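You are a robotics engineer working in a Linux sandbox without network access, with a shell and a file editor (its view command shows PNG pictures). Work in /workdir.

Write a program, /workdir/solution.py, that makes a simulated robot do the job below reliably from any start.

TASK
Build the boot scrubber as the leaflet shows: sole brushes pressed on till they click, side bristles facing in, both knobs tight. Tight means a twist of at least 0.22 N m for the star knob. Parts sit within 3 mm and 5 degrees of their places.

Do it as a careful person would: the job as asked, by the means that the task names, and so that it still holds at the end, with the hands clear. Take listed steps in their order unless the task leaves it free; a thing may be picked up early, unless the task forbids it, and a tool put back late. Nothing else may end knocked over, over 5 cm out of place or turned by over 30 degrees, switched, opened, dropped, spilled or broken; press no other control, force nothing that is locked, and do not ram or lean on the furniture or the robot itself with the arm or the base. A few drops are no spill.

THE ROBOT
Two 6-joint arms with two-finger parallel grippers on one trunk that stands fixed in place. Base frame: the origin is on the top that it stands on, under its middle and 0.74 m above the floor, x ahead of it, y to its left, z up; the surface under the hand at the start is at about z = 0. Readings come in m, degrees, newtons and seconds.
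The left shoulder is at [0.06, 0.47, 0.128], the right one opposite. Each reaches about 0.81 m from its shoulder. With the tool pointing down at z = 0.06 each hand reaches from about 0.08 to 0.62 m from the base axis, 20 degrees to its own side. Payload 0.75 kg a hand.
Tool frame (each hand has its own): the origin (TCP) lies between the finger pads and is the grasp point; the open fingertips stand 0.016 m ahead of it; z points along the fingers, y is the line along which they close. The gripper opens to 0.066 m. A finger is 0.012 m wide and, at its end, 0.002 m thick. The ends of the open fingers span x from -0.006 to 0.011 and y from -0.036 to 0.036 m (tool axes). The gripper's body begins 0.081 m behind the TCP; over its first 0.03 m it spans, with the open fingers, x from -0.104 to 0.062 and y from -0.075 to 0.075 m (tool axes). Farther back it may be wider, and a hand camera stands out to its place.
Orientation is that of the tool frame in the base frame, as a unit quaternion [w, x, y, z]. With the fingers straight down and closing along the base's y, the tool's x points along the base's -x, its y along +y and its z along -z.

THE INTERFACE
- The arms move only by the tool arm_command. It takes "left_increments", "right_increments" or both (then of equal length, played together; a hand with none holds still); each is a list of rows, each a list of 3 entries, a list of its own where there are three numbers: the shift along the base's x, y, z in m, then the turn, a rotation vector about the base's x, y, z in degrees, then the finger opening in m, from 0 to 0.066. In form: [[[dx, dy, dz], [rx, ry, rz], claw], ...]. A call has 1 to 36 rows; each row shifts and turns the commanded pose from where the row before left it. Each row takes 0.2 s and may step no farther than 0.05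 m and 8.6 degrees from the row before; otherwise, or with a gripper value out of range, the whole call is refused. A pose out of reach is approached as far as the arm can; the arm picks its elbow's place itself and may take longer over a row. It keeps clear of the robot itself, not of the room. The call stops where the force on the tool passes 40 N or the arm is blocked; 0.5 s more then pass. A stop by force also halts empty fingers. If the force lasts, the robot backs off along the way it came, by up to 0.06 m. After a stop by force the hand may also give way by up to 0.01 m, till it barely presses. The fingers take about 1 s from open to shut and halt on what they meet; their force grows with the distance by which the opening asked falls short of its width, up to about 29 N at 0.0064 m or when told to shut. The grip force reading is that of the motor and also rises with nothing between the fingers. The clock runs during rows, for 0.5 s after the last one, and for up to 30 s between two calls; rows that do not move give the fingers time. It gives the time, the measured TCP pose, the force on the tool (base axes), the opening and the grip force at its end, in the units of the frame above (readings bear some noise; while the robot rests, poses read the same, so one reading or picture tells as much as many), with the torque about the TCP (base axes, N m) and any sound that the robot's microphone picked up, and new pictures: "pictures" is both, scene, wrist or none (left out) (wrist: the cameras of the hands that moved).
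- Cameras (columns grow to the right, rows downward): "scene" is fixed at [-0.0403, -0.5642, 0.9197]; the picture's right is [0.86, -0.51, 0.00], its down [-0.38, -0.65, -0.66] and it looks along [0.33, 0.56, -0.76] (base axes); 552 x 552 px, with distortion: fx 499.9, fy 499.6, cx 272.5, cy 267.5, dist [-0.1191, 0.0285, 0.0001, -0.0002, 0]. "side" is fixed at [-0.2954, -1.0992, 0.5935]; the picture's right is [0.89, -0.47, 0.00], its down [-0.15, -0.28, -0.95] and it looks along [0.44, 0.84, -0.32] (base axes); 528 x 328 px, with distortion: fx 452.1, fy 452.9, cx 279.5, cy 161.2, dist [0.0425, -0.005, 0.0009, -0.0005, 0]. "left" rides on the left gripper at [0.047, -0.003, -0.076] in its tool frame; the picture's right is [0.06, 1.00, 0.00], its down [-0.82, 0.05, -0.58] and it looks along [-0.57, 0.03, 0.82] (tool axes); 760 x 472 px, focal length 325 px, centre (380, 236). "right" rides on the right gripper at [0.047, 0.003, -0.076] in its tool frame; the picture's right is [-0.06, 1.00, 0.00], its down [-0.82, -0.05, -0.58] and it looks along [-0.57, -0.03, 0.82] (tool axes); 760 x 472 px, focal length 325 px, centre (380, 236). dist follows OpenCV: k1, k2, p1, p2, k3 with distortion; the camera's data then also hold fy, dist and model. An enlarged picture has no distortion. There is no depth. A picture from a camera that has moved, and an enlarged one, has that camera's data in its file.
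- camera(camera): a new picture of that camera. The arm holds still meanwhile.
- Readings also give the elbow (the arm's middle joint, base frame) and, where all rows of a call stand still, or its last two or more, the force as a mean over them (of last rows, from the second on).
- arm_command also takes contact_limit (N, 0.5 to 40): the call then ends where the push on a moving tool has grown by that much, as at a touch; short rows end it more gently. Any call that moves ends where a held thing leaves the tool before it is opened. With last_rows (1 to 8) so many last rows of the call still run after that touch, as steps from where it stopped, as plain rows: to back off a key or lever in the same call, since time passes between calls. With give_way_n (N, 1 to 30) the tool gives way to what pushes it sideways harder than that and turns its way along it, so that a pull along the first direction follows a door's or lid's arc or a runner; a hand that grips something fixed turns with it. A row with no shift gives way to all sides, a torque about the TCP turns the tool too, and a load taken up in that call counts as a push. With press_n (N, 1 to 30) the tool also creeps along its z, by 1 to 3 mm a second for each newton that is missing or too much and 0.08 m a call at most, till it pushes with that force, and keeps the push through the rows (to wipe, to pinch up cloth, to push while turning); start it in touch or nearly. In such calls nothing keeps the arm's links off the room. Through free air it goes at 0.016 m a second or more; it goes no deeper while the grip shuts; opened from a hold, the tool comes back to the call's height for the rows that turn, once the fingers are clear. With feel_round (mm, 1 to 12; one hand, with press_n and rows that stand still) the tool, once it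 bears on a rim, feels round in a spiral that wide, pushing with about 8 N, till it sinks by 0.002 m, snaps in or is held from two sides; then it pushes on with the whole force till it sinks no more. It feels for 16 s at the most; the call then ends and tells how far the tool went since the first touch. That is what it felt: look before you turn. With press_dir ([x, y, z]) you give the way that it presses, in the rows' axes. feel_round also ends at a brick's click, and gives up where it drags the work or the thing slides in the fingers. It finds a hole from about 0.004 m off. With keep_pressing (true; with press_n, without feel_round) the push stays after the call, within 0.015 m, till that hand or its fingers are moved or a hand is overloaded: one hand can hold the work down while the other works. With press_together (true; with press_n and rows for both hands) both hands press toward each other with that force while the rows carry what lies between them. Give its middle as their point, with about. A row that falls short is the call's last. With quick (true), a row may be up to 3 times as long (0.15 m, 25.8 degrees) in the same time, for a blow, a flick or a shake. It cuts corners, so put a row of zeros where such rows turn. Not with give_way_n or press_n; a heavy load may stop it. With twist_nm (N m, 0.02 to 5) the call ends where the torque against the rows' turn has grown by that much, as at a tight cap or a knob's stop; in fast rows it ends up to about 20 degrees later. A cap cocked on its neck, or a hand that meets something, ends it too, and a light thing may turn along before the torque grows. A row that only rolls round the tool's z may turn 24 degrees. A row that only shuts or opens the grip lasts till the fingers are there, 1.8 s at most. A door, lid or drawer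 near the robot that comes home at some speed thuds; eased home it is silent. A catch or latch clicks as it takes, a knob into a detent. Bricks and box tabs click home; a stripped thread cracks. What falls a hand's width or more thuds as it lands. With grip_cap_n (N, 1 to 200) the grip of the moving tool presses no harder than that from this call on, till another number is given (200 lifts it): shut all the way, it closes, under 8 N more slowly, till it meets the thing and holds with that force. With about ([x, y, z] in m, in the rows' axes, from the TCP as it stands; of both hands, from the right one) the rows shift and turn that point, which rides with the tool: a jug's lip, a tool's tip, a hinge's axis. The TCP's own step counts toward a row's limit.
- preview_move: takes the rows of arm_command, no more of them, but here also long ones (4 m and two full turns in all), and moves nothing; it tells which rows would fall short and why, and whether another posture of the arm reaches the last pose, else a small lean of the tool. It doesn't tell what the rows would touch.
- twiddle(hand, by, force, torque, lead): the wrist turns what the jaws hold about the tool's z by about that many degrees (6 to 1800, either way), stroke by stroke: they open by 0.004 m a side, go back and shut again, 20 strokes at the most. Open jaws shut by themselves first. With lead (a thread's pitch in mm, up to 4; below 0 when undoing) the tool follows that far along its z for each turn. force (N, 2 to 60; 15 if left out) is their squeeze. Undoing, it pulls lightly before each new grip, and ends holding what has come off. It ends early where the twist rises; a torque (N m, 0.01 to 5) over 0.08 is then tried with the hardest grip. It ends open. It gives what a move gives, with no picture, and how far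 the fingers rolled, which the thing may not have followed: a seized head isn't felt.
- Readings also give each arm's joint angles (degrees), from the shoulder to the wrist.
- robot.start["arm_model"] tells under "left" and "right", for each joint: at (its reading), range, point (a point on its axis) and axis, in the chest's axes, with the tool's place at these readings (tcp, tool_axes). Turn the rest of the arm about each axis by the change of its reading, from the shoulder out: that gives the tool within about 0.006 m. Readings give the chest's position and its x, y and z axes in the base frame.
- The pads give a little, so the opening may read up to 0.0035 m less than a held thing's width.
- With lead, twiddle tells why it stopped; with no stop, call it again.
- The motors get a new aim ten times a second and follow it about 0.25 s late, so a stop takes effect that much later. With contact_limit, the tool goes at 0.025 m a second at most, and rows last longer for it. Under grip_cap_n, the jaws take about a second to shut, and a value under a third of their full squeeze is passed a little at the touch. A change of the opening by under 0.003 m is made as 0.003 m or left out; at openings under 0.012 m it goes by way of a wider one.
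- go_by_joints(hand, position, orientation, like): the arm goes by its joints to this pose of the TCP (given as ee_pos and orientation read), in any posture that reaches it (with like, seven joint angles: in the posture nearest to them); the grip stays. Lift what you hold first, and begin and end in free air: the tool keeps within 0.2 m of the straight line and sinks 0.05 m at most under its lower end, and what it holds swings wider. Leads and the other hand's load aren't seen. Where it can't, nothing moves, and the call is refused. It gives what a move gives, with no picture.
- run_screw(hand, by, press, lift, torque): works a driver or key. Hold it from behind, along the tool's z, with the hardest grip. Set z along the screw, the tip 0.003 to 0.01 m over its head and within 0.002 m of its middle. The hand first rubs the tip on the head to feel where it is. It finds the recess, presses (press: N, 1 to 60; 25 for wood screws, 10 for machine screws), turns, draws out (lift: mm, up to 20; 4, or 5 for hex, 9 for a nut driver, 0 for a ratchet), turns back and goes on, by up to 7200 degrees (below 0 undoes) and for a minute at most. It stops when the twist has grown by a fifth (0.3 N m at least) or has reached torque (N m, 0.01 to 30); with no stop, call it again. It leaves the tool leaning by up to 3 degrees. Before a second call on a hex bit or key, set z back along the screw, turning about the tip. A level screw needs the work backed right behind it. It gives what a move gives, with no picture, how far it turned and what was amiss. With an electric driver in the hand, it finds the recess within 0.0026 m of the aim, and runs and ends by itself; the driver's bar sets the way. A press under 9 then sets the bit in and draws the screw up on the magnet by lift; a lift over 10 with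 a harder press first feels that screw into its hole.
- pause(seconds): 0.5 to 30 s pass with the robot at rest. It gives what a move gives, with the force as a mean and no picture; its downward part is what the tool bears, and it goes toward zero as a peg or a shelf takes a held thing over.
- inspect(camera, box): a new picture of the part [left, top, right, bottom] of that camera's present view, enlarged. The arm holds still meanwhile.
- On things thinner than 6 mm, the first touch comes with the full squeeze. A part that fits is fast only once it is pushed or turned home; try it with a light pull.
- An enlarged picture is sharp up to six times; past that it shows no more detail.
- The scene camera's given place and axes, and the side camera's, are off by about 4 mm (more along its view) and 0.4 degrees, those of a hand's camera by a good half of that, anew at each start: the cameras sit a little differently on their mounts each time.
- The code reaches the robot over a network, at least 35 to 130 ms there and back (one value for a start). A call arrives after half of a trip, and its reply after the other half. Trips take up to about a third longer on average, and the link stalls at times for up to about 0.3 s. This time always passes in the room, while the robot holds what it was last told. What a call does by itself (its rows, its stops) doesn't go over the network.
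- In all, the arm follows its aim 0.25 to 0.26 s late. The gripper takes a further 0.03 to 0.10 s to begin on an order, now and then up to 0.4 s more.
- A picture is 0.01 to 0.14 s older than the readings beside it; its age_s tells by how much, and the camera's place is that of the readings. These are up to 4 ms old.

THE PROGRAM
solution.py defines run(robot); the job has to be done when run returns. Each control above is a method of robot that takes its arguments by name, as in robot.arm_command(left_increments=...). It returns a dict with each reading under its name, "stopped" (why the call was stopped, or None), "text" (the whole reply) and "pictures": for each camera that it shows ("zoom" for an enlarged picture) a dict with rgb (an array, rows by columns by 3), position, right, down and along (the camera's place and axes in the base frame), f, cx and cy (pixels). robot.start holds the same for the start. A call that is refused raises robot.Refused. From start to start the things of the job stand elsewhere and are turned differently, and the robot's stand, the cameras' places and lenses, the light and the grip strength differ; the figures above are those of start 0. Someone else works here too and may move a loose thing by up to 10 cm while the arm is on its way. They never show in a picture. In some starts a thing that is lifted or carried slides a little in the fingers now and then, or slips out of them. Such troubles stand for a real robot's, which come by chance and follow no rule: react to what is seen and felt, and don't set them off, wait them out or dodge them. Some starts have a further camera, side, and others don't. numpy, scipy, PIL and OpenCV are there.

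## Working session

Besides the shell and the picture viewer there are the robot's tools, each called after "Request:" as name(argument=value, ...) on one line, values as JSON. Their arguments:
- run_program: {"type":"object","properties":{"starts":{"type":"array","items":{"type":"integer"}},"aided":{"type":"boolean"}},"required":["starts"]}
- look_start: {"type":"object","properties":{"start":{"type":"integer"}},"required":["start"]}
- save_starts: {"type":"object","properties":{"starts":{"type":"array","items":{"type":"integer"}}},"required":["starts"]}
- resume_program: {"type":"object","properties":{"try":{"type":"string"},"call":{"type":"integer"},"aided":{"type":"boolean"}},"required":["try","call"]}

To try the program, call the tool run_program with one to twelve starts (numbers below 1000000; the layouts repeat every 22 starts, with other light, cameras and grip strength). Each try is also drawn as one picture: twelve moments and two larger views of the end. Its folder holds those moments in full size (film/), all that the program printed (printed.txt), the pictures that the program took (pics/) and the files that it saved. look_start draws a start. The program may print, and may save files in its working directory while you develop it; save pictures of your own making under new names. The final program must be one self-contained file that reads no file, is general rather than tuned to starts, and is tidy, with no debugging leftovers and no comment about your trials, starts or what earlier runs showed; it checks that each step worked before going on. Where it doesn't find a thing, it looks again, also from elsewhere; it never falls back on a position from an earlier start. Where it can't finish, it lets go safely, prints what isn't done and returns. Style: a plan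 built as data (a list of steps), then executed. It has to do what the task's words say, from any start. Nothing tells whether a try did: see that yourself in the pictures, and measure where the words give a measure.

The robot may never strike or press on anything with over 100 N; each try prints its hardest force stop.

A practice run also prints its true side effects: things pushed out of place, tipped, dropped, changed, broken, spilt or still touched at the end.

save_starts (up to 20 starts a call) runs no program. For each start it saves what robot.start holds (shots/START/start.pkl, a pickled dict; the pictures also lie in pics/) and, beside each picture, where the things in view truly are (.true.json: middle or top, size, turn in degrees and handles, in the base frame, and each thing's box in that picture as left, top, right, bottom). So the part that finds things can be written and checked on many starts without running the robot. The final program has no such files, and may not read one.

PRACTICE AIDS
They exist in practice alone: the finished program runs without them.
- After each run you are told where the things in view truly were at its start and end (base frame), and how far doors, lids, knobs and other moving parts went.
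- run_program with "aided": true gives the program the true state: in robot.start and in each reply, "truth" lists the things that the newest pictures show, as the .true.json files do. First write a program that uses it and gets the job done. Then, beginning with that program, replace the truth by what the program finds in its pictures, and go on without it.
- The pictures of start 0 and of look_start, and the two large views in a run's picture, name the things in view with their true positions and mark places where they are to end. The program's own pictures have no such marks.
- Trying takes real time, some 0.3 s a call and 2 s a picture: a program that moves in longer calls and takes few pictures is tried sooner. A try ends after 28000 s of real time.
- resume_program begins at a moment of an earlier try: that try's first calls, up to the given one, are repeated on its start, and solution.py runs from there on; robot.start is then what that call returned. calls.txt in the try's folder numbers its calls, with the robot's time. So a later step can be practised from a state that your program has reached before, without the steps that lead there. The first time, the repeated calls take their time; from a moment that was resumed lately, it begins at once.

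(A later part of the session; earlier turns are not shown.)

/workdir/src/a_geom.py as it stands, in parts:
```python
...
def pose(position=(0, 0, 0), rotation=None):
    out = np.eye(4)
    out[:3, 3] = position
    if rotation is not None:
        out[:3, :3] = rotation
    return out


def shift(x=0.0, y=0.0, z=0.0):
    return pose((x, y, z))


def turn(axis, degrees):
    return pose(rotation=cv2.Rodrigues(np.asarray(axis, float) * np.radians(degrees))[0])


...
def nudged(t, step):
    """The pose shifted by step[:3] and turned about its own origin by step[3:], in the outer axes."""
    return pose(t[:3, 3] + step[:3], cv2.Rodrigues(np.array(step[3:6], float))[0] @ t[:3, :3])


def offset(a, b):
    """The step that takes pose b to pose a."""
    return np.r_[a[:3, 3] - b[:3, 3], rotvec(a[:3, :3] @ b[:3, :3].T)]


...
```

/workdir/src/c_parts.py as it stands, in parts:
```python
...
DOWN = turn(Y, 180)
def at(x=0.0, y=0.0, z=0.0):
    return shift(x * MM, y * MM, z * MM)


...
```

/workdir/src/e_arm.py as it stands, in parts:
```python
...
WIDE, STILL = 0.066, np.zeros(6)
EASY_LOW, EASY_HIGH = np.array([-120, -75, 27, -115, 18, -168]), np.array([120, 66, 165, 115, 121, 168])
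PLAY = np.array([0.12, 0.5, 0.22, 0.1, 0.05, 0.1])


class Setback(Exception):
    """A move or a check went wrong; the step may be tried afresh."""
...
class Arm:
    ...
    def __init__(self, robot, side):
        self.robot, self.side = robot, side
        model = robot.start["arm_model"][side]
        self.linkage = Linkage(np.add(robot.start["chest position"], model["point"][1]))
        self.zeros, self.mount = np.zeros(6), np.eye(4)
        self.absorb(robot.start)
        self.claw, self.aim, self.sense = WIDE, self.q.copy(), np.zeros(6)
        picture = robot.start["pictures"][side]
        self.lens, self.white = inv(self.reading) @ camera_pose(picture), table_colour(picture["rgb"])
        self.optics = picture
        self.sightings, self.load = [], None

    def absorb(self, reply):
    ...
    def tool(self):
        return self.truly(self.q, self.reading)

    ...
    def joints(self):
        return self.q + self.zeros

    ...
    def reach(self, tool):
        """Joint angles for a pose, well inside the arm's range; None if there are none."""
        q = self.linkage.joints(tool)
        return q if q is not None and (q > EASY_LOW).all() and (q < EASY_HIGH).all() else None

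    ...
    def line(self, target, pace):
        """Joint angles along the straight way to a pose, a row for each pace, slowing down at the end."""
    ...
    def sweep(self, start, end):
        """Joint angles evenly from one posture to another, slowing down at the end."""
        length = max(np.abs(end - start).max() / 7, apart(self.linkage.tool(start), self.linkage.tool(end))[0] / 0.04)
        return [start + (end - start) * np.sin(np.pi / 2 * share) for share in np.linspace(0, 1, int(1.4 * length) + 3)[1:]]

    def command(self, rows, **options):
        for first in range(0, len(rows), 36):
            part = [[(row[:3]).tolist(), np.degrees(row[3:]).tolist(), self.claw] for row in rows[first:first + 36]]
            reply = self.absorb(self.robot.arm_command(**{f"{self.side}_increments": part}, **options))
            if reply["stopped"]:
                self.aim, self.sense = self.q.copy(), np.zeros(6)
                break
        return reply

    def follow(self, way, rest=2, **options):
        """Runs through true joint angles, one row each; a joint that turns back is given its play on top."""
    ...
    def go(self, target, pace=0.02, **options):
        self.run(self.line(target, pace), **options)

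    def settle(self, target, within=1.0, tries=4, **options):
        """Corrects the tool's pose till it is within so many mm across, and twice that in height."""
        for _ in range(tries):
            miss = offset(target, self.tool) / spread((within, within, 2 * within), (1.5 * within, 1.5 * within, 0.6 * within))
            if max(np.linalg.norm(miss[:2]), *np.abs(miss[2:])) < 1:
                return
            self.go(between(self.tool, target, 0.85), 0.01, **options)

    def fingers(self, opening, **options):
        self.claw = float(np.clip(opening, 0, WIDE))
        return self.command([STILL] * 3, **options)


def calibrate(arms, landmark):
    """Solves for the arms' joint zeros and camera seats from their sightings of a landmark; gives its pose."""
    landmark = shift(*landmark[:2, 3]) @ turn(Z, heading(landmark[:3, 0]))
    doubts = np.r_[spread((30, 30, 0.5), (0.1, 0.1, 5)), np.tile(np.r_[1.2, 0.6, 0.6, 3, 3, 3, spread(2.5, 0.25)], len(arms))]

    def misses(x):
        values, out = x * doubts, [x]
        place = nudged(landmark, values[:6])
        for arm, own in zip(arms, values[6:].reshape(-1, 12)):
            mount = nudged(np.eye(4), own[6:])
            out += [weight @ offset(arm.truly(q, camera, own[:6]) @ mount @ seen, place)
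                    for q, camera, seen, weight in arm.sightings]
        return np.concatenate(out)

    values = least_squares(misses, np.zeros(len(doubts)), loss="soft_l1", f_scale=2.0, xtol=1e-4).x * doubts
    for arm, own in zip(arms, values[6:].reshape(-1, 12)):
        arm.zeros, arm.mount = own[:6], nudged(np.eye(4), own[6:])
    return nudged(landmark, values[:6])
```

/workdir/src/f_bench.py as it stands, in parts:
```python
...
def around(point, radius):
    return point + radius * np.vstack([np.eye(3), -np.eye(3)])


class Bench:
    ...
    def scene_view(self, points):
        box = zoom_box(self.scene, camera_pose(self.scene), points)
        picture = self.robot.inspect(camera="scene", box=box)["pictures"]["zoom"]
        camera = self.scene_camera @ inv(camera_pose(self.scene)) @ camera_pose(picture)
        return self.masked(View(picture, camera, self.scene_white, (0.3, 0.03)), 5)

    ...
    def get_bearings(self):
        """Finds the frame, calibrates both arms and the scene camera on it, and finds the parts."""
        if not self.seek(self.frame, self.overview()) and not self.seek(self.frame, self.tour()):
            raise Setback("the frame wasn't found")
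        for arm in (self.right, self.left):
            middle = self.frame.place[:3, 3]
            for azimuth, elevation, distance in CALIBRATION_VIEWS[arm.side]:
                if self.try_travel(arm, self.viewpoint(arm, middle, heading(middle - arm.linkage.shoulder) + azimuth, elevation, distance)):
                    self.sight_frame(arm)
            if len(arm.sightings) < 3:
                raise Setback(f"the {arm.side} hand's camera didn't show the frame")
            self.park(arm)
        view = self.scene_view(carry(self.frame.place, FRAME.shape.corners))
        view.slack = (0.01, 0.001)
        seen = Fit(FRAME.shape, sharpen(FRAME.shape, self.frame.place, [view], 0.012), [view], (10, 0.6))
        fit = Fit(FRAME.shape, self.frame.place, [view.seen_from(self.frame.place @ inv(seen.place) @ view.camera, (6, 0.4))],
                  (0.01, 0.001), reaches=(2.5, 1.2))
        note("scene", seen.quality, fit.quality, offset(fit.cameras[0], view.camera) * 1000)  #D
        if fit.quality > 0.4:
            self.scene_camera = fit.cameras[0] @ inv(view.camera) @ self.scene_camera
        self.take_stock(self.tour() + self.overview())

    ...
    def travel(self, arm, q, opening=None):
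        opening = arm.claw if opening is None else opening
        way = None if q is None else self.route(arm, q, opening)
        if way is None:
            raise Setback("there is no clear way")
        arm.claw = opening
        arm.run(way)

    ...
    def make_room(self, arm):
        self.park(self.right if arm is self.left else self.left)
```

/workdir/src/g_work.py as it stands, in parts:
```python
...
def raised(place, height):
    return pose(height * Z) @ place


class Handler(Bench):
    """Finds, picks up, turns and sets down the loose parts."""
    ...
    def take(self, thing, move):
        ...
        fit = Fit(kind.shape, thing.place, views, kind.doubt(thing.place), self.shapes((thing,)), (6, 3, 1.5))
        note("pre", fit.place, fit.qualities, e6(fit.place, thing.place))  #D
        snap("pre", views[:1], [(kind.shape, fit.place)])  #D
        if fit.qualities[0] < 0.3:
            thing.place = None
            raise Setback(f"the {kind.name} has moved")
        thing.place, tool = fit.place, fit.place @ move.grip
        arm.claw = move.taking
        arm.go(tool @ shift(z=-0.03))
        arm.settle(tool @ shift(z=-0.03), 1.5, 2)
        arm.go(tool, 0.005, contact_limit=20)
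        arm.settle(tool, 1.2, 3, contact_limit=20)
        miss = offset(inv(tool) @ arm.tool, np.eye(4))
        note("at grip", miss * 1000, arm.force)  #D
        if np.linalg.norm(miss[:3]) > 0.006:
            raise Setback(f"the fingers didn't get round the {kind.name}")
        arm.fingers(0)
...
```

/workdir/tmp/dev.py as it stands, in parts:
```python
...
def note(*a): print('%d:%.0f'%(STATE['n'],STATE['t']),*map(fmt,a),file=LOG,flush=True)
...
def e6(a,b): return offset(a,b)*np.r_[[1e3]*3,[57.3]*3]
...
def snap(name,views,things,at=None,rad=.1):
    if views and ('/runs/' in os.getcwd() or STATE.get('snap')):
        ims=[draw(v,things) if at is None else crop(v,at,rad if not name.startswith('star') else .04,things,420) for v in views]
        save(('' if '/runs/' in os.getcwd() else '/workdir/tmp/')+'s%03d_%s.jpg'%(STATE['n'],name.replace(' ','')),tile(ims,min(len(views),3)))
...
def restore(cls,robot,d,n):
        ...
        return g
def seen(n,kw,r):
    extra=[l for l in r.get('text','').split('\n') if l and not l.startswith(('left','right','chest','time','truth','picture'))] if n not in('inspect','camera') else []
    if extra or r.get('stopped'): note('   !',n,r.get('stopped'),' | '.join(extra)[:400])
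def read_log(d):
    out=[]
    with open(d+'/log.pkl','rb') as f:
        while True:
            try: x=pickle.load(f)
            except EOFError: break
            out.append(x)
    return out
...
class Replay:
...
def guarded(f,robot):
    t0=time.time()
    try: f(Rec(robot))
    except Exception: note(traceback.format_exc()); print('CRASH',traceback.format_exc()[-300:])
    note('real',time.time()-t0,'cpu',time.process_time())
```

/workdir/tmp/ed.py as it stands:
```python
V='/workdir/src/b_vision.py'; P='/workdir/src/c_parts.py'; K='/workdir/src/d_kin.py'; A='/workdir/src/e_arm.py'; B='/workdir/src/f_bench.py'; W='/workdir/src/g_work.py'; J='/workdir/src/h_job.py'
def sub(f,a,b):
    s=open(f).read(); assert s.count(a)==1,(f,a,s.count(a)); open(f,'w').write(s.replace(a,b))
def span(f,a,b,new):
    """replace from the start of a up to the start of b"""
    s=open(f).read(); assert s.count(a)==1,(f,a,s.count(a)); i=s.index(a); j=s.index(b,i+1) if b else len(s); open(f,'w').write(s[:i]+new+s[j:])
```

View /workdir/tmp/a.jpg

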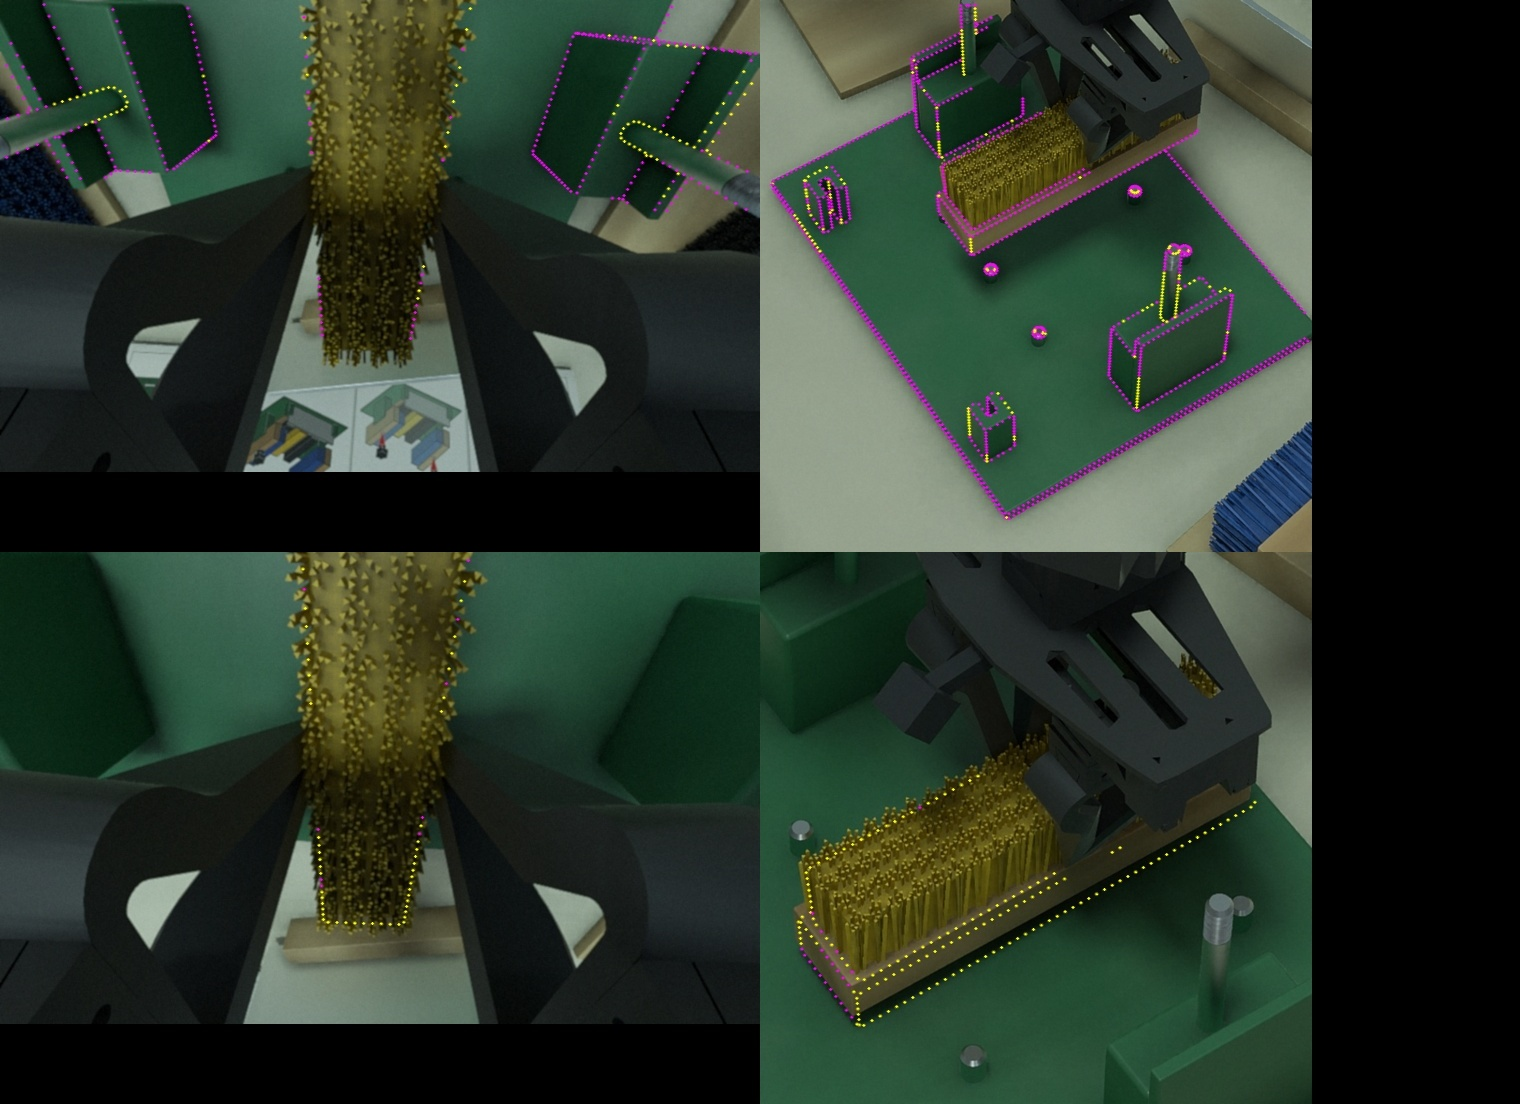

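```bash
cd /workdir; python3 - <<'E'
import sys; sys.path.insert(0,'/workdir/tmp')
from ed import *
D='/workdir/tmp/dev.py'
span(D,"def seen(","def read_log",'''def seen(n,kw,r):
    extra=[l for l in r.get('text','').split('\\n') if l and not l.startswith(('left','right','chest','time','truth','picture','stops so far'))] if n not in('inspect','camera') else []
    if extra or r.get('stopped'): note('   !',n,r.get('stopped'),' | '.join(extra)[:500],[k for k in r if not k.startswith(('left','right','chest')) and k not in('time','text','stopped','pictures')])
''')
E
cat > solution.py <<'E'
import sys; sys.path.insert(0,'/workdir/tmp')
from dev import *
def job(robot):
    b,more=restore(Handler,robot,'010_start3',55); arm=b.left; tool=more['tool']; t,hold=arm.load; K=t.kind
    arm.absorb(robot.start)
    def st(x): note(x,e6(arm.tool,tool),arm.force,arm.opening)
    for off in ((0,0),(2,0),(0,-2.5),(-1.2,1.2)):
        T=at(*off)@tool
        arm.go(raised(T,.022),.005); arm.go(raised(T,.016),.003); arm.settle(raised(T,.016),.4,4); st(f'over {off}')
        arm.follow(arm.line(raised(T,.008),.002)); st('down')
        if arm.tool[2,3]-tool[2,3]>.0105:
            arm.command([STILL]*3,press_n=8,feel_round=4,press_dir=[0,0,-1]); st('felt')
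            arm.aim,arm.sense=arm.q.copy(),np.zeros(6)
        else:
            arm.follow(arm.line(raised(T,-.002),.002)); st('down2')
        arm.command([STILL]*3); st('rest')
    snap('down',[b.scene_view(around(arm.tool[:3,3],.1))],[(K.shape,arm.tool@hold)])
    for n in (10,18,25):
        arm.command([STILL]*8,press_n=n,press_dir=[0,0,-1]); st(f'press {n}')
    snap('down',[b.scene_view(around(arm.tool[:3,3],.1))],[(K.shape,arm.tool@hold)])
    arm.fingers(.043); st('open'); arm.aim,arm.sense=arm.q.copy(),np.zeros(6)
    arm.go(raised(arm.tool,.05))
def run(robot): guarded(job,robot)
E
```

```text
(no output)
```

Request:
resume_program(try="010_start3", call=55)

```text
start 3: the program ran to its end; ended at 243 s after 42 calls; force stops 0; side effects: none; picture: runs/011_start3/film.png
truly, at the start (base frame, m): scrubber frame middle [0.279, 0.106, 0.061], turned -88.0 degrees; mud bar middle [0.466, 0.134, 0.038], turned -74.0 degrees; blue side brush middle [0.338, -0.109, 0.033], turned -78.0 degrees; blue side brush middle [0.356, -0.195, 0.033], turned -78.0 degrees; black sole brush middle [0.326, 0.371, 0.025], turned -113.0 degrees; yellow sole brush middle [0.317, 0.287, 0.031], turned -92.0 degrees; black sole brush middle [0.361, 0.497, 0.021], turned 89.0 degrees; star knob middle [0.506, 0.386, 0.016], turned -92.0 degrees; star knob middle [0.474, 0.335, 0.023], turned -16.0 degrees; sole brush board middle [0.359, 0.349, 0.004], turned -92.0 degrees; yellow glove cap middle [0.4, -0.385, 0.036], turned -90.0 degrees; blower unit middle [0.316, -0.6, 0.043], turned -90.0 degrees; blue filter cover middle [0.26, -0.348, 0.022], turned -90.0 degrees; orange boot nozzle middle [0.383, -0.311, 0.048], turned -90.0 degrees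; short tube middle [0.475, -0.385, 0.052], turned -90.0 degrees; long tube middle [0.475, -0.311, 0.082], turned -90.0 degrees
truly, at the end (base frame, m): scrubber frame middle [0.278, 0.107, 0.061], turned -88.0 degrees; mud bar middle [0.466, 0.134, 0.038], turned -74.0 degrees; blue side brush middle [0.338, -0.109, 0.033], turned -78.0 degrees; blue side brush middle [0.356, -0.195, 0.033], turned -78.0 degrees; black sole brush middle [0.326, 0.371, 0.025], turned -113.0 degrees; yellow sole brush middle [0.296, 0.108, 0.031], turned -87.0 degrees; black sole brush middle [0.361, 0.497, 0.021], turned 89.0 degrees; star knob middle [0.506, 0.386, 0.016], turned -92.0 degrees; star knob middle [0.474, 0.335, 0.023], turned -16.0 degrees; bar holder middle [0.466, 0.134, 0.011], turned -74.0 degrees; sole brush board middle [0.359, 0.349, 0.004], turned -92.0 degrees; side brush board middle [0.347, -0.152, 0.015], turned -78.0 degrees; blower unit middle [0.316, -0.6, 0.043], turned -90.0 degrees; leaflet middle [0.629, 0.11, 0.133], turned -90.0 degrees; yellow glove cap middle [0.4, -0.385, 0.036], turned -90.0 degrees; blue filter cover middle [0.26, -0.348, 0.022], turned -90.0 degrees
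```

```bash
cd /workdir; d=$(ls -d runs/* | tail -1); echo $d; cut -c1-420 $d/dbg.txt
```

```text
runs/011_start3
61:149 over (0, 0) [0.86 1.03 15.4 0.10 -0.22 -0.00] [-2.20 2.60 -0.80] 0.0312
62:151 down [0.30 -1.58 13.4 -0.47 -0.01 0.24] [0.30 1.50 8.20] 0.0312
63:160    ! arm_command stopped in row 3 (left hand): it sank and bears again, or is held from two sides; the commanded pose is now the measured one the left tool went since the first touch: [-0.0012, 0.0015, -0.0112] | heard: snap | stopped in row 3 (left hand): it sank and bears again, or is held from two sides; the commanded pose is now the measured one ['the left tool went since the first touch', 'heard', 'stoppe
63:160 felt [-0.83 -0.13 2.49 -0.45 -0.60 -0.63] [-1.00 -0.20 -0.20] 0.0312
64:161 rest [-0.83 -0.13 2.49 -0.45 -0.60 -0.63] [-1.40 1.20 -1.10] 0.0312
65:163    ! arm_command None heard: pop ['heard']
70:169 over (2, 0) [1.36 0.71 16.6 0.09 0.13 0.10] [-1.10 0.60 -2.20] 0.0312
71:171 down [2.61 -0.37 13.9 -0.59 -0.36 0.01] [0.50 -1.10 0.30] 0.0312
72:184    ! arm_command stopped in row 3 (left hand): it sank and bears again, or is held from two sides; the commanded pose is now the measured one the left tool went since the first touch: [-0.0045, 0.0016, -0.012] | heard: snap | stopped in row 3 (left hand): it sank and bears again, or is held from two sides; the commanded pose is now the measured one ['the left tool went since the first touch', 'heard', 'stopped
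72:184 felt [-1.13 -0.04 1.40 -0.34 -0.37 -0.06] [-0.10 0.00 0.40] 0.0312
73:185 rest [-1.13 -0.04 1.40 -0.33 -0.36 0.06] [1.30 0.40 0.40] 0.0312
74:187    ! arm_command None heard: pop ['heard']
79:193 over (0, -2.5) [0.26 -2.57 16.2 -0.24 -0.11 0.11] [1.70 -3.00 -0.20] 0.0312
80:195 down [0.79 -3.15 14.5 -0.47 -0.35 -0.11] [-0.90 -0.10 0.30] 0.0312
81:211    ! arm_command None the left tool went since the first touch: [0.0096, 0.0022, -0.0034] ['the left tool went since the first touch']
81:211 felt [11.8 -2.40 9.24 -1.29 -0.63 -0.88] [-4.70 6.30 9.00] 0.0312
82:212 rest [11.9 -2.60 9.24 -1.29 -0.62 -0.89] [-2.80 5.30 7.70] 0.0312
87:219 over (-1.2, 1.2) [-1.14 1.52 16.0 -0.02 0.01 0.00] [0.60 -1.20 -2.10] 0.0312
88:221 down [0.21 -0.55 14.7 -0.80 -0.59 0.14] [0.80 -0.60 0.20] 0.0312
89:231    ! arm_command stopped in row 3 (left hand): it sank and bears again, or is held from two sides; the commanded pose is now the measured one the left tool went since the first touch: [-0.0025, 0.0024, -0.011] | stopped in row 3 (left hand): it sank and bears again, or is held from two sides; the commanded pose is now the measured one ['the left tool went since the first touch', 'stopped in row 3 (left hand)']
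89:231 felt [-2.05 1.46 -1.98 -1.35 -0.52 0.44] [-0.30 0.00 6.60] 0.0312
90:232 rest [-2.05 1.36 -1.68 -1.47 -0.52 0.44] [-1.30 1.60 2.40] 0.0312
92:235    ! arm_command None heard: snap ['heard']
92:235 press 10 [-2.33 1.26 -2.88 -1.59 -0.53 0.10] [-1.60 2.10 10.2] 0.0312
93:237 press 18 [-2.32 1.27 -2.98 -1.70 -0.65 0.11] [-4.20 5.50 15.5] 0.0312
94:239 press 25 [-2.30 1.28 -3.09 -2.03 -0.89 0.12] [-7.30 8.90 24.2] 0.0312
96:241 open [-2.30 1.28 -2.99 -2.03 -0.89 0.12] [-0.50 1.20 -0.40] 0.0432
97:243 real 105 cpu 0.802
```

```bash
cd /workdir; cat > tmp/jl.py <<'E'
import sys; sys.path.insert(0,'/workdir/tmp')
from dev import *
def track(dirs,side='left'):
    """dirs: [(dir,upto)] -> rows n,q,aim,kw,reply"""
    out=[]; arm=None; n=0
    for d,upto in dirs:
        L=read_log('/workdir/runs/'+d)
        if arm is None:
            r=Replay('/workdir/runs/'+d); arm=Arm(r,side); cmd=arm.reading.copy(); aim=arm.q.copy()
        for name,kw,r in L[1:]:
            if upto and n>=upto: break
            n+=1
            if name in('camera','inspect') or side+'_ee_pos' not in r: continue
            arm.absorb(r); rows=kw.get(side+'_increments')
            if not rows: continue
            for s,t,c in rows:
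                cmd=nudged(cmd,np.r_[s,np.radians(t)]); a=arm.linkage.joints(cmd,aim); aim=aim if a is None else a
            if r['stopped'] or 'press_n' in kw: cmd=arm.reading.copy(); aim=arm.q.copy()
            out.append((n,arm.q.copy(),aim.copy(),kw,r))
    return out
if __name__=='__main__':
    o=track([(a.split(':')[0],int(a.split(':')[1])) for a in sys.argv[3:]])
    for p,(n,q,aim,kw,r) in zip(o,o[1:]):
        if int(sys.argv[1])<=n<=int(sys.argv[2]):
            f=lambda v:' '.join('%6.2f'%x for x in v[:5])
            print(n,'%2d'%len(kw['left_increments']),'daim',f(aim-p[2]),'| dq',f(q-p[1]),'| defl',f(aim-q),'F%.0f'%r['left_ft_force'][2])
E
python3 tmp/jl.py 43 82 010_start3:55 011_start3:0;  python3 tmp/jl.py 45 64 010_start10:0
```

```text
43 27 daim  64.02  23.11 -26.08 -55.78  14.43 | dq  63.36  24.07 -26.26 -54.72  14.79 | defl   0.41   0.02   0.25  -1.01  -0.59 F-0
45 35 daim -30.23 -21.48  37.38  28.13 -45.68 | dq -29.14 -22.62  37.66  26.59 -45.98 | defl  -0.69   1.15  -0.04   0.54  -0.29 F2
47  3 daim  -0.22   2.31   1.07   0.67  -2.17 | dq  -0.06   2.17   1.31   0.54  -2.32 | defl  -0.84   1.29  -0.28   0.67  -0.13 F2
48  8 daim  -0.18   3.27   2.52   0.07  -5.74 | dq  -0.30   3.22   2.68   0.04  -5.88 | defl  -0.72   1.33  -0.44   0.70   0.01 F3
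49  3 daim   0.00   0.00   0.00   0.00   0.00 | dq   0.03   0.11  -0.03  -0.04   0.08 | defl  -0.75   1.22  -0.41   0.74  -0.07 F6
50  8 daim   0.00  -6.78  -6.41   0.09  11.85 | dq  -0.36  -4.71  -5.76   0.47  11.40 | defl  -0.39  -0.85  -1.06   0.35   0.38 F-3
51 22 daim  21.24  20.45 -27.77   0.35   7.30 | dq  21.18  19.23 -28.75   0.05   7.95 | defl  -0.33   0.37  -0.08   0.65  -0.27 F1
54  9 daim  -0.48   3.26   5.01   0.75  -7.61 | dq  -0.15   3.11   5.07   0.65  -7.75 | defl  -0.66   0.51  -0.14   0.75  -0.13 F1
55  3 daim  -0.10   0.12  -0.49   0.10   0.23 | dq  -0.07   0.21   0.01  -0.03   0.04 | defl  -0.69   0.43  -0.63   0.88   0.06 F0
56  3 daim  -0.05  -1.36  -0.42   0.15   0.76 | dq  -0.15   0.04  -0.19   0.32   0.74 | defl  -0.59  -0.97  -0.87   0.71   0.07 F-2
57  3 daim   0.34   1.05   0.73  -0.37  -1.06 | dq   0.04   0.02  -0.01  -0.25  -0.70 | defl  -0.29   0.06  -0.12   0.59  -0.29 F0
58  3 daim   0.05  -0.00   0.26   0.27  -0.22 | dq   0.19   0.03   0.17  -0.00  -0.19 | defl  -0.43   0.04  -0.03   0.86  -0.33 F-0
59  3 daim  -0.36   0.00   0.12   0.07  -0.06 | dq   0.04  -0.05   0.32  -0.07  -0.17 | defl  -0.83   0.09  -0.23   1.00  -0.22 F1
60  3 daim  -0.15   0.05  -0.59   0.13   0.18 | dq  -0.25  -0.07   0.11   0.34  -0.11 | defl  -0.72   0.21  -0.93   0.79   0.07 F0
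61  3 daim   0.31   0.11  -0.24  -0.36   0.17 | dq   0.02   0.09  -0.10  -0.45   0.01 | defl  -0.43   0.23  -1.08   0.88   0.23 F-1
62  6 daim   0.04   0.67   0.91   0.44  -1.20 | dq   0.02   0.25   0.00   0.55  -0.61 | defl  -0.42   0.65  -0.17   0.77  -0.36 F8
63  3 daim   0.66  -0.26   1.85  -1.32  -2.02 | dq   0.25   0.39   1.68  -0.55  -2.38 | defl   0.00   0.00   0.00   0.00   0.00 F-0
64  3 daim   0.00   0.00   0.00   0.00   0.00 | dq   0.00   0.00   0.00   0.00   0.00 | defl   0.00   0.00   0.00   0.00   0.00 F-1
65  6 daim  -0.54  -1.35  -2.94   0.34   4.33 | dq  -0.51  -0.13  -2.26   0.53   3.78 | defl  -0.03  -1.23  -0.68  -0.19   0.55 F-2
66  3 daim   0.33  -0.28   0.51  -0.47  -0.57 | dq  -0.02  -0.02  -0.01  -0.28  -0.00 | defl   0.32  -1.49  -0.15  -0.38  -0.02 F-2
67  3 daim   0.09  -0.22   0.07   0.00  -0.40 | dq   0.20   0.02  -0.14  -0.51  -0.19 | defl   0.21  -1.73   0.05   0.13  -0.23 F-2
68  3 daim  -0.32  -0.24   0.19   0.64  -0.24 | dq  -0.04  -0.36   0.03   0.50  -0.60 | defl  -0.07  -1.61   0.21   0.27   0.13 F-1
69  3 daim  -0.05   1.07   0.16  -0.00   0.37 | dq  -0.03  -0.07   0.32   0.07   0.07 | defl  -0.09  -0.47   0.05   0.20   0.43 F-1
70  3 daim   0.00   0.13  -0.55  -0.24   0.21 | dq  -0.04   0.02  -0.06   0.01   0.45 | defl  -0.06  -0.37  -0.44  -0.05   0.20 F-2
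71  7 daim  -0.00   0.75   1.00  -0.03  -1.59 | dq  -0.05  -0.02   0.59  -0.02  -1.40 | defl  -0.01   0.40  -0.02  -0.07   0.01 F0
72  3 daim   0.46   0.33   1.49  -0.09  -2.01 | dq   0.45   0.73   1.47  -0.16  -1.99 | defl   0.00   0.00   0.00   0.00   0.00 F0
73  3 daim   0.00   0.00   0.00   0.00  -0.00 | dq   0.00   0.00  -0.00  -0.00   0.00 | defl  -0.00  -0.00   0.00   0.00  -0.00 F0
74  7 daim   0.00  -1.37  -3.14   0.21   4.32 | dq   0.02  -0.09  -2.25   0.15   3.65 | defl  -0.02  -1.28  -0.88   0.05   0.67 F-3
75  4 daim  -0.00  -0.33  -0.14  -0.24  -0.45 | dq  -0.06  -0.27  -0.22   0.06  -0.02 | defl   0.03  -1.34  -0.80  -0.24   0.25 F-3
76  3 daim   0.15  -0.05   0.51  -0.08  -0.28 | dq   0.02  -0.06  -0.04  -0.05  -0.48 | defl   0.17  -1.33  -0.26  -0.28   0.44 F-2
77  3 daim  -0.00   0.00   0.10  -0.04   0.23 | dq   0.14  -0.00  -0.12  -0.33   0.60 | defl   0.03  -1.33  -0.04   0.01   0.07 F-2
78  3 daim  -0.34   0.00   0.20   0.44  -0.49 | dq  -0.15  -0.09   0.11   0.13  -0.21 | defl  -0.16  -1.24   0.05   0.31  -0.21 F0
79  3 daim   0.00   1.08   0.11   0.13  -0.21 | dq  -0.02  -0.05   0.31   0.20  -0.55 | defl  -0.15  -0.11  -0.15   0.24   0.13 F-0
80  7 daim   0.28   0.77   0.46  -0.24  -0.99 | dq   0.02   0.07   0.24  -0.08  -0.63 | defl   0.11   0.58   0.07   0.08  -0.23 F0
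81  3 daim  -1.44   0.31  -0.40   0.21  -1.15 | dq  -1.34   0.89  -0.33   0.29  -1.38 | defl   0.00   0.00   0.00   0.00   0.00 F9
82  3 daim   0.00   0.00   0.00   0.00   0.00 | dq   0.00   0.04  -0.06   0.00   0.02 | defl  -0.00  -0.04   0.06  -0.00  -0.02 F8
45 21 daim -25.93 -28.21  43.67  26.90 -46.27 | dq -25.80 -28.28  42.63  26.42 -44.72 | defl   0.25   0.14   0.61  -0.29  -1.54 F2
47  4 daim   0.57   2.50   1.75  -1.02  -4.21 | dq   0.12   2.60   1.45  -0.33  -4.06 | defl   0.70   0.05   0.92  -0.98  -1.69 F1
48  9 daim   0.09   3.28   3.32  -0.55  -6.55 | dq   0.40   3.02   3.57  -0.95  -6.77 | defl   0.40   0.32   0.67  -0.58  -1.47 F2
49  3 daim   0.00   0.00   0.00   0.00   0.00 | dq   0.11   0.15   0.07  -0.10  -0.13 | defl   0.28   0.17   0.60  -0.48  -1.33 F6
50  7 daim   0.00  -7.33  -6.79   0.35  12.77 | dq  -0.12  -5.69  -6.09   0.52  12.35 | defl   0.40  -1.47  -0.10  -0.65  -0.91 F-3
51 22 daim  18.16  23.73 -29.22   1.02   5.44 | dq  18.26  22.69 -30.23   0.92   5.87 | defl   0.30  -0.42   0.91  -0.55  -1.33 F0
54  8 daim  -0.76   3.34   4.56   0.12  -7.58 | dq  -0.54   3.23   4.71   0.08  -7.62 | defl   0.08  -0.31   0.77  -0.50  -1.30 F-1
55  3 daim   0.00   0.10  -0.56   0.05   0.13 | dq  -0.01   0.10  -0.01   0.04   0.06 | defl   0.09  -0.31   0.21  -0.49  -1.23 F0
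56  3 daim   0.00   0.00  -0.12   0.00   0.00 | dq  -0.04   0.02   0.05   0.07  -0.17 | defl   0.13  -0.33   0.04  -0.56  -1.06 F0
57  3 daim   0.28   0.00  -0.16  -0.24   0.12 | dq   0.15  -0.02   0.00  -0.21  -0.10 | defl   0.27  -0.32  -0.12  -0.59  -0.83 F-1
60  3 daim   0.00   0.24   0.27  -0.00  -0.51 | dq   0.03   0.35  -0.19  -0.02   0.10 | defl   0.24  -0.43   0.34  -0.57  -1.44 F0
61  3 daim   0.00   0.24   0.26  -0.00  -0.50 | dq   0.00   0.20   0.05   0.02  -0.50 | defl   0.24  -0.38   0.55  -0.59  -1.44 F0
62  3 daim   0.00   0.25   0.26  -0.00  -0.50 | dq   0.08   0.25  -0.05  -0.15  -0.41 | defl   0.16  -0.38   0.86  -0.45  -1.53 F-0
63  3 daim   0.00   0.25   0.25  -0.00  -0.50 | dq  -0.00  -0.01   0.18  -0.09  -0.48 | defl   0.16  -0.12   0.93  -0.36  -1.55 F11
64  3 daim   0.00   0.26   0.24  -0.00  -0.50 | dq   0.05  -0.00   0.09  -0.04  -0.24 | defl   0.11   0.14   1.09  -0.32  -1.81 F13
```

```bash
cd /workdir; python3 - <<'E'
import sys; sys.path.insert(0,'/workdir/tmp')
from ed import *
sub(A,"PLAY = np.array([0.12, 0.5, 0.22, 0.1, 0.05, 0.1])\n","USUAL_PLAY = np.array([0.15, 0.7, 0.35, 0.1, 0.15, 0.1])\n")
sub(A,"        self.claw, self.aim, self.sense = WIDE, self.q.copy(), np.zeros(6)\n","        self.claw, self.aim, self.lag, self.play, self.sounds = WIDE, self.q.copy(), np.zeros(6), USUAL_PLAY, []\n")
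span(A,"    def command(","def calibrate(",'''    def call(self, control, **arguments):
        reply = self.absorb(control(**arguments))
        if reply.get("heard"):
            self.sounds.append(str(reply["heard"]))
        if reply["stopped"] or "press_n" in arguments or "hand" in arguments:
            self.aim = self.q.copy()
        return reply

    def command(self, rows, **options):
        for start in range(0, len(rows), 36):
            part = [[(row[:3]).tolist(), np.degrees(row[3:]).tolist(), self.claw] for row in rows[start:start + 36]]
            reply = self.call(self.robot.arm_command, **{f"{self.side}_increments": part}, **options)
            if reply["stopped"]:
                break
        return reply

    def follow(self, way, free=True, **options):
        """Runs through true joint angles, one row each. Each joint is led by its lag, and by its play the way it turns.

        After a free move, one that touches nothing, the lag is learnt anew.
        """
        last, rows, sense, run = self.q, [], np.zeros(6), np.zeros(6)
        for q in way:
            step = q - self.zeros - last
            step[np.abs(step) < 0.04] = 0
            run = np.where(step * sense < 0, 0, run) + step
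            last, sense = last + step, np.where(step == 0, sense, np.sign(step))
            slack = np.clip(self.aim - last - self.lag, -self.play, self.play)
            aim = last + self.lag + np.where(sense == 0, slack, sense * self.play)
            row = offset(self.linkage.tool(aim), self.linkage.tool(self.aim))
            count = int(max(np.linalg.norm(row[:3]) / 0.049, np.degrees(np.linalg.norm(row[3:])) / 8.5)) + 1
            rows += [row / count] * count
            self.aim = aim
        reply = self.command(rows + [STILL] * 2, **options)
        if free and not reply["stopped"]:
            lead, slid = self.aim - self.q, np.abs(run) > 0.04
            self.lag = np.where(slid, lead - sense * self.play, np.clip(self.lag, lead - self.play, lead + self.play))
        return reply

    def measure_play(self):
        """Rocks all joints to and fro a little."""
        middle, leads = self.joints, []
        for side in (1, -1, 1):
            self.run(self.sweep(self.joints, middle + side * np.array([1.5, 1.5, -1.5, 2, 2, 2])))
            leads.append(self.aim - self.q)
        self.play = np.clip(np.abs((leads[0] + leads[2]) / 2 - leads[1]) / 2, USUAL_PLAY / 3, USUAL_PLAY * 3)
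        self.lag = (leads[1] + leads[2]) / 2
        note("play", self.side, self.play, leads[0] - leads[2])  #D

    def run(self, way, **options):
        reply = self.follow(way, **options)
        if reply["stopped"]:
            raise Setback(f"the {self.side} arm was stopped: {reply['stopped']}")

    def go(self, target, pace=0.02, **options):
        self.run(self.line(target, pace), **options)

    def close_in(self, target, way, distances, **options):
        """Comes to a pose along a direction in stages, each of which makes up for the last one's miss."""
        for distance in distances:
            self.go(pose(-distance * MM * way) @ target, 0.005, **options)

    def relax(self):
        """Stops pressing on what the tool touches."""
        self.follow([self.joints], free=False)

    def fingers(self, opening, **options):
        self.claw = float(np.clip(opening, 0, WIDE))
        return self.command([STILL] * 3, **options)


''')
sub(B,"""                raise Setback(f"the {arm.side} hand's camera didn't show the frame")
""","""                raise Setback(f"the {arm.side} hand's camera didn't show the frame")
            arm.measure_play()
""")
span(W,"        arm.go(tool @ shift(z=-0.03))","        miss = offset",'''        arm.close_in(tool, tool[:3, 2], (36, 26))
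        arm.close_in(tool, tool[:3, 2], (0,), free=False, contact_limit=20)
''')
E
cat > solution.py <<'E'
import sys; sys.path.insert(0,'/workdir/tmp')
from dev import *
def job(robot):
    b=Handler(robot); b.frame.place=at(280,110)
    for arm in (b.left,b.right):
        b.make_room(arm)
        for i,(x,y,z,yaw) in enumerate([(290,330,120,0),(280,200,150,90),(330,90,150,-90),(190,100,150,0)] if arm is b.left else [(280,0,170,90),(330,-130,120,0)]):
            T=at(x,y,z)@turn(Z,yaw)@DOWN; b.frame.place=None
            for rep in range(2):
                b.travel(arm,arm.reach(raised(T,.06)@at(20*rep,-20*rep)))
                if rep==0: arm.measure_play()
                out=[]
                for h in (30,20,13,8,4,0):
                    arm.close_in(T,-Z,(h,)); out.append(e6(arm.tool,raised(T,h*MM))[:3].round(1).tolist())
                note(i,out,e6(arm.tool,T)[3:])
def run(robot): guarded(job,robot)
E
```

```text
(no output)
```

Request:
run_program(starts=[3,10])

```text
start 3: the program ran to its end; ended at 126 s after 71 calls; force stops 0; side effects: none; picture: runs/012_start3/film.png
truly, at the start (base frame, m): scrubber frame middle [0.279, 0.106, 0.061], turned -88.0 degrees; mud bar middle [0.466, 0.134, 0.038], turned -74.0 degrees; blue side brush middle [0.338, -0.109, 0.033], turned -78.0 degrees; blue side brush middle [0.356, -0.195, 0.033], turned -78.0 degrees; black sole brush middle [0.326, 0.371, 0.025], turned -113.0 degrees; yellow sole brush middle [0.317, 0.287, 0.031], turned -92.0 degrees; black sole brush middle [0.361, 0.497, 0.021], turned 89.0 degrees; star knob middle [0.506, 0.386, 0.016], turned -92.0 degrees; star knob middle [0.474, 0.335, 0.023], turned -16.0 degrees; sole brush board middle [0.359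, 0.349, 0.004], turned -92.0 degrees; yellow glove cap middle [0.4, -0.385, 0.036], turned -90.0 degrees; blower unit middle [0.316, -0.6, 0.043], turned -90.0 degrees; blue filter cover middle [0.26, -0.348, 0.022], turned -90.0 degrees; orange boot nozzle middle [0.383, -0.311, 0.048], turned -90.0 degrees; short tube middle [0.475, -0.385, 0.052], turned -90.0 degrees; long tube middle [0.475, -0.311, 0.082], turned -90.0 degrees
truly, at the end (base frame, m): scrubber frame middle [0.279, 0.106, 0.061], turned -88.0 degrees; mud bar middle [0.466, 0.134, 0.038], turned -74.0 degrees; blue side brush middle [0.338, -0.109, 0.033], turned -78.0 degrees; blue side brush middle [0.356, -0.195, 0.033], turned -78.0 degrees; black sole brush middle [0.326, 0.371, 0.025], turned -113.0 degrees; yellow sole brush middle [0.317, 0.287, 0.031], turned -92.0 degrees; black sole brush middle [0.361, 0.497, 0.021], turned 89.0 degrees; star knob middle [0.506, 0.386, 0.016], turned -92.0 degrees; star knob middle [0.474, 0.335, 0.023], turned -16.0 degrees; sole brush board middle [0.359, 0.349, 0.004], turned -92.0 degrees; blower unit middle [0.316, -0.6, 0.043], turned -90.0 degrees; yellow glove cap middle [0.4, -0.385, 0.036], turned -90.0 degrees; blue filter cover middle [0.26, -0.348, 0.022], turned -90.0 degrees; short tube middle [0.475, -0.385, 0.052], turned -90.0 degrees; orange boot nozzle middle [0.383, -0.311, 0.048], turned -90.0 degrees; cover board middle [0.36, -0.348, 0.012], turned -90.0 degrees
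CRASH ^^^^^
  File "solution.py", line 10, in job
    b.travel(arm,arm.reach(raised(T,.06)@at(20*rep,-20*rep)))
    ~~~~~~~~^^^^^^^^^^^^^^^^^^^^^^^^^^^^^^^^^^^^^^^^^^^^^^^^^
  File "/workdir/src/f_bench.py", line 263, in travel
    raise Setback("there is no clear way")
lib.Setback: there is no clear way

start 10: the program ran to its end; ended at 126 s after 71 calls; force stops 0; side effects: none; picture: runs/012_start10/film.png
truly, at the start (base frame, m): scrubber frame middle [0.276, 0.116, 0.061], turned -93.0 degrees; mud bar middle [0.481, 0.074, 0.038], turned -88.0 degrees; blue side brush middle [0.447, -0.144, 0.025], turned -25.0 degrees; blue side brush middle [0.172, -0.158, 0.032], turned 122.0 degrees; black sole brush middle [0.29, 0.355, 0.031], turned -90.0 degrees; yellow sole brush middle [0.29, 0.291, 0.031], turned -90.0 degrees; black sole brush middle [0.314, 0.48, 0.022], turned 62.0 degrees; star knob middle [0.502, 0.379, 0.015], turned -153.0 degrees; star knob middle [0.421, 0.512, 0.015], turned 67.0 degrees; yellow glove cap middle [0.4, -0.385, 0.036], turned -90.0 degrees; blower unit middle [0.316, -0.6, 0.043], turned -90.0 degrees; blue filter cover middle [0.26, -0.348, 0.022], turned -90.0 degrees; orange boot nozzle middle [0.383, -0.311, 0.048], turned -90.0 degrees; short tube middle [0.475, -0.385, 0.052], turned -90.0 degrees; long tube middle [0.475, -0.311, 0.082], turned -90.0 degrees; cover board middle [0.36, -0.348, 0.012], turned -90.0 degrees
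truly, at the end (base frame, m): scrubber frame middle [0.276, 0.116, 0.061], turned -93.0 degrees; mud bar middle [0.481, 0.074, 0.038], turned -88.0 degrees; blue side brush middle [0.447, -0.144, 0.025], turned -25.0 degrees; blue side brush middle [0.172, -0.158, 0.032], turned 122.0 degrees; black sole brush middle [0.29, 0.355, 0.031], turned -90.0 degrees; yellow sole brush middle [0.29, 0.291, 0.031], turned -90.0 degrees; black sole brush middle [0.314, 0.48, 0.022], turned 62.0 degrees; star knob middle [0.502, 0.379, 0.015], turned -153.0 degrees; star knob middle [0.421, 0.512, 0.015], turned 67.0 degrees; sole brush board middle [0.33, 0.355, 0.004], turned -90.0 degrees; blower unit middle [0.316, -0.6, 0.043], turned -90.0 degrees; yellow glove cap middle [0.4, -0.385, 0.036], turned -90.0 degrees; blue filter cover middle [0.26, -0.348, 0.022], turned -90.0 degrees; short tube middle [0.475, -0.385, 0.052], turned -90.0 degrees; orange boot nozzle middle [0.383, -0.311, 0.048], turned -90.0 degrees; cover board middle [0.36, -0.348, 0.012], turned -90.0 degrees
CRASH ^^^^^
  File "solution.py", line 10, in job
    b.travel(arm,arm.reach(raised(T,.06)@at(20*rep,-20*rep)))
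    ~~~~~~~~^^^^^^^^^^^^^^^^^^^^^^^^^^^^^^^^^^^^^^^^^^^^^^^^^
  File "/workdir/src/f_bench.py", line 263, in travel
    raise Setback("there is no clear way")
lib.Setback: there is no clear way
```

```bash
cd /workdir; for d in $(ls -d runs/* | tail -2); do echo $d; cut -c1-220 $d/dbg.txt; done
```

```text
runs/012_start10
5:9 play left [0.27 0.75 0.55 0.13 0.38 0.30] [0.19 0.07 0.06 -0.08 -0.26 0.25]
11:17 0 [[0.5, 1.0, -0.9], [-0.7, -1.0, 0.3], [0.4, 1.3, -0.2], [-1.2, -1.0, -0.7], [0.8, 2.0, 0.7], [-1.3, -2.3, 0.5]] [0.23 0.00 -0.23]
18:28 0 [[-0.0, 1.6, -3.7], [-1.1, -0.9, 1.1], [1.5, 1.2, 0.6], [-1.4, -1.7, 0.0], [1.0, 1.6, -0.1], [-0.8, -1.1, 0.0]] [-0.00 -0.11 0.34]
22:39 play left [0.16 0.70 0.30 0.20 0.24 0.11] [-0.05 -0.11 0.16 -0.12 -0.27 -0.36]
28:48 1 [[0.8, 0.0, 0.7], [0.3, 0.3, 1.2], [-0.2, -0.1, -0.6], [-0.2, -0.4, -1.1], [-0.5, 0.0, 1.3], [0.6, 0.6, 1.0]] [-0.08 0.08 -0.16]
35:59 1 [[1.3, -0.6, 0.0], [-1.7, 0.4, -2.0], [0.3, 0.0, 2.6], [0.1, 0.1, -0.2], [-0.4, -0.1, 0.2], [0.3, -0.1, 1.0]] [0.41 -0.08 -0.16]
40:72 play left [0.05 1.00 0.41 0.19 0.15 0.08] [0.25 -0.38 0.60 -0.36 -0.51 0.31]
46:82 2 [[-0.8, -0.8, 2.3], [0.3, -0.2, -2.1], [-0.1, 1.0, -0.1], [0.3, 0.3, -0.1], [-0.6, -0.4, -0.0], [-0.3, -0.6, 0.6]] [-0.16 0.00 0.08]
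53:92 2 [[-1.6, -0.1, 0.6], [0.1, 1.3, -0.5], [0.8, 0.6, 1.1], [0.1, -0.7, -0.4], [-0.6, 0.1, -0.3], [0.0, -0.5, -0.3]] [0.00 -0.00 -0.16]
57:103 play left [0.24 0.92 0.60 0.06 0.32 0.26] [0.15 0.02 0.06 -0.12 0.10 0.20]
63:112 3 [[0.8, 0.6, -0.5], [-1.0, -0.4, 0.1], [1.6, 0.7, -0.1], [-0.9, 0.1, -0.2], [0.4, -0.1, 0.4], [0.9, -0.1, -0.9]] [0.11 0.11 0.00]
70:123 3 [[1.3, 1.1, -0.9], [-1.3, -1.4, -1.1], [1.4, 0.9, 0.4], [0.0, 0.4, -1.8], [-0.1, 0.2, 0.3], [-0.9, -0.1, 0.4]] [0.00 -0.23 -0.34]
71:126 Traceback (most recent call last):
  File "/workdir/tmp/dev.py", line 78, in guarded
    try: f(Rec(robot))
         ~^^^^^^^^^^^^
  File "solution.py", line 10, in job
    b.travel(arm,arm.reach(raised(T,.06)@at(20*rep,-20*rep)))
    ~~~~~~~~^^^^^^^^^^^^^^^^^^^^^^^^^^^^^^^^^^^^^^^^^^^^^^^^^
  File "/workdir/src/f_bench.py", line 263, in travel
    raise Setback("there is no clear way")
lib.Setback: there is no clear way

71:126 real 75.6 cpu 1.35
runs/012_start3
5:8 play left [0.07 0.80 0.54 0.29 0.34 0.09] [0.01 0.33 -0.36 -0.13 0.21 0.19]
11:17 0 [[-0.8, 1.1, -0.5], [-0.7, -1.5, -1.1], [0.5, 1.1, -0.4], [-0.6, 0.6, 0.6], [0.8, 1.4, 0.8], [-1.4, -2.4, -2.1]] [-0.11 0.11 -0.11]
18:28 0 [[-1.5, -1.7, -0.1], [0.5, -0.2, -0.3], [-0.7, 0.7, -0.4], [0.1, 1.6, -0.7], [0.3, -0.3, 0.4], [0.1, 1.1, -0.9]] [0.34 -0.11 -0.34]
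22:38 play left [0.19 0.87 0.43 0.11 0.19 0.14] [-0.06 -0.11 0.14 -0.01 -0.14 -0.03]
28:48 1 [[0.2, 0.6, 0.8], [-1.0, 0.1, -0.3], [0.6, -0.3, 0.3], [-0.4, 0.0, -1.7], [-0.5, -0.1, 0.2], [-0.8, -0.4, 0.8]] [-0.16 0.00 0.00]
35:59 1 [[-0.2, 0.9, 0.7], [-0.2, -0.0, 0.9], [-0.3, -0.1, -0.4], [0.3, 0.5, -1.1], [0.1, -0.3, 0.7], [-0.3, -0.2, -0.3]] [-0.24 -0.08 0.00]
40:73 play left [0.12 1.06 0.28 0.10 0.18 0.14] [-0.11 0.11 -0.14 -0.00 0.04 0.07]
46:82 2 [[-0.4, -0.8, 0.5], [0.5, 1.4, 0.2], [0.2, 0.7, 0.5], [-1.1, -0.6, -0.3], [-0.8, -0.4, 0.2], [-0.7, -0.1, -0.3]] [0.08 0.08 0.16]
53:92 2 [[0.1, 1.0, -0.2], [0.9, -1.1, 1.1], [-0.9, -0.1, -0.4], [-0.1, 0.2, 1.2], [0.0, 0.6, -2.3], [-0.3, 0.4, 1.3]] [0.08 -0.08 0.08]
57:103 play left [0.12 0.99 0.49 0.12 0.27 0.16] [0.12 -0.07 -0.01 -0.08 -0.11 0.05]
63:111 3 [[-0.8, 0.2, -0.5], [0.1, -0.4, -0.6], [-0.2, 0.1, -0.4], [0.0, -0.1, 0.7], [0.3, 1.1, -0.3], [-0.5, -0.2, -0.4]] [0.34 0.11 -0.11]
70:122 3 [[-2.0, -1.0, 1.0], [0.0, 0.0, -0.6], [0.8, 1.2, -1.9], [1.2, 0.5, 2.2], [1.0, 0.7, -1.4], [-0.2, -0.6, 0.4]] [-0.11 -0.23 -0.00]
71:126 Traceback (most recent call last):
  File "/workdir/tmp/dev.py", line 78, in guarded
    try: f(Rec(robot))
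         ~^^^^^^^^^^^^
  File "solution.py", line 10, in job
    b.travel(arm,arm.reach(raised(T,.06)@at(20*rep,-20*rep)))
    ~~~~~~~~^^^^^^^^^^^^^^^^^^^^^^^^^^^^^^^^^^^^^^^^^^^^^^^^^
  File "/workdir/src/f_bench.py", line 263, in travel
    raise Setback("there is no clear way")
lib.Setback: there is no clear way

71:126 real 75.6 cpu 1.38
```

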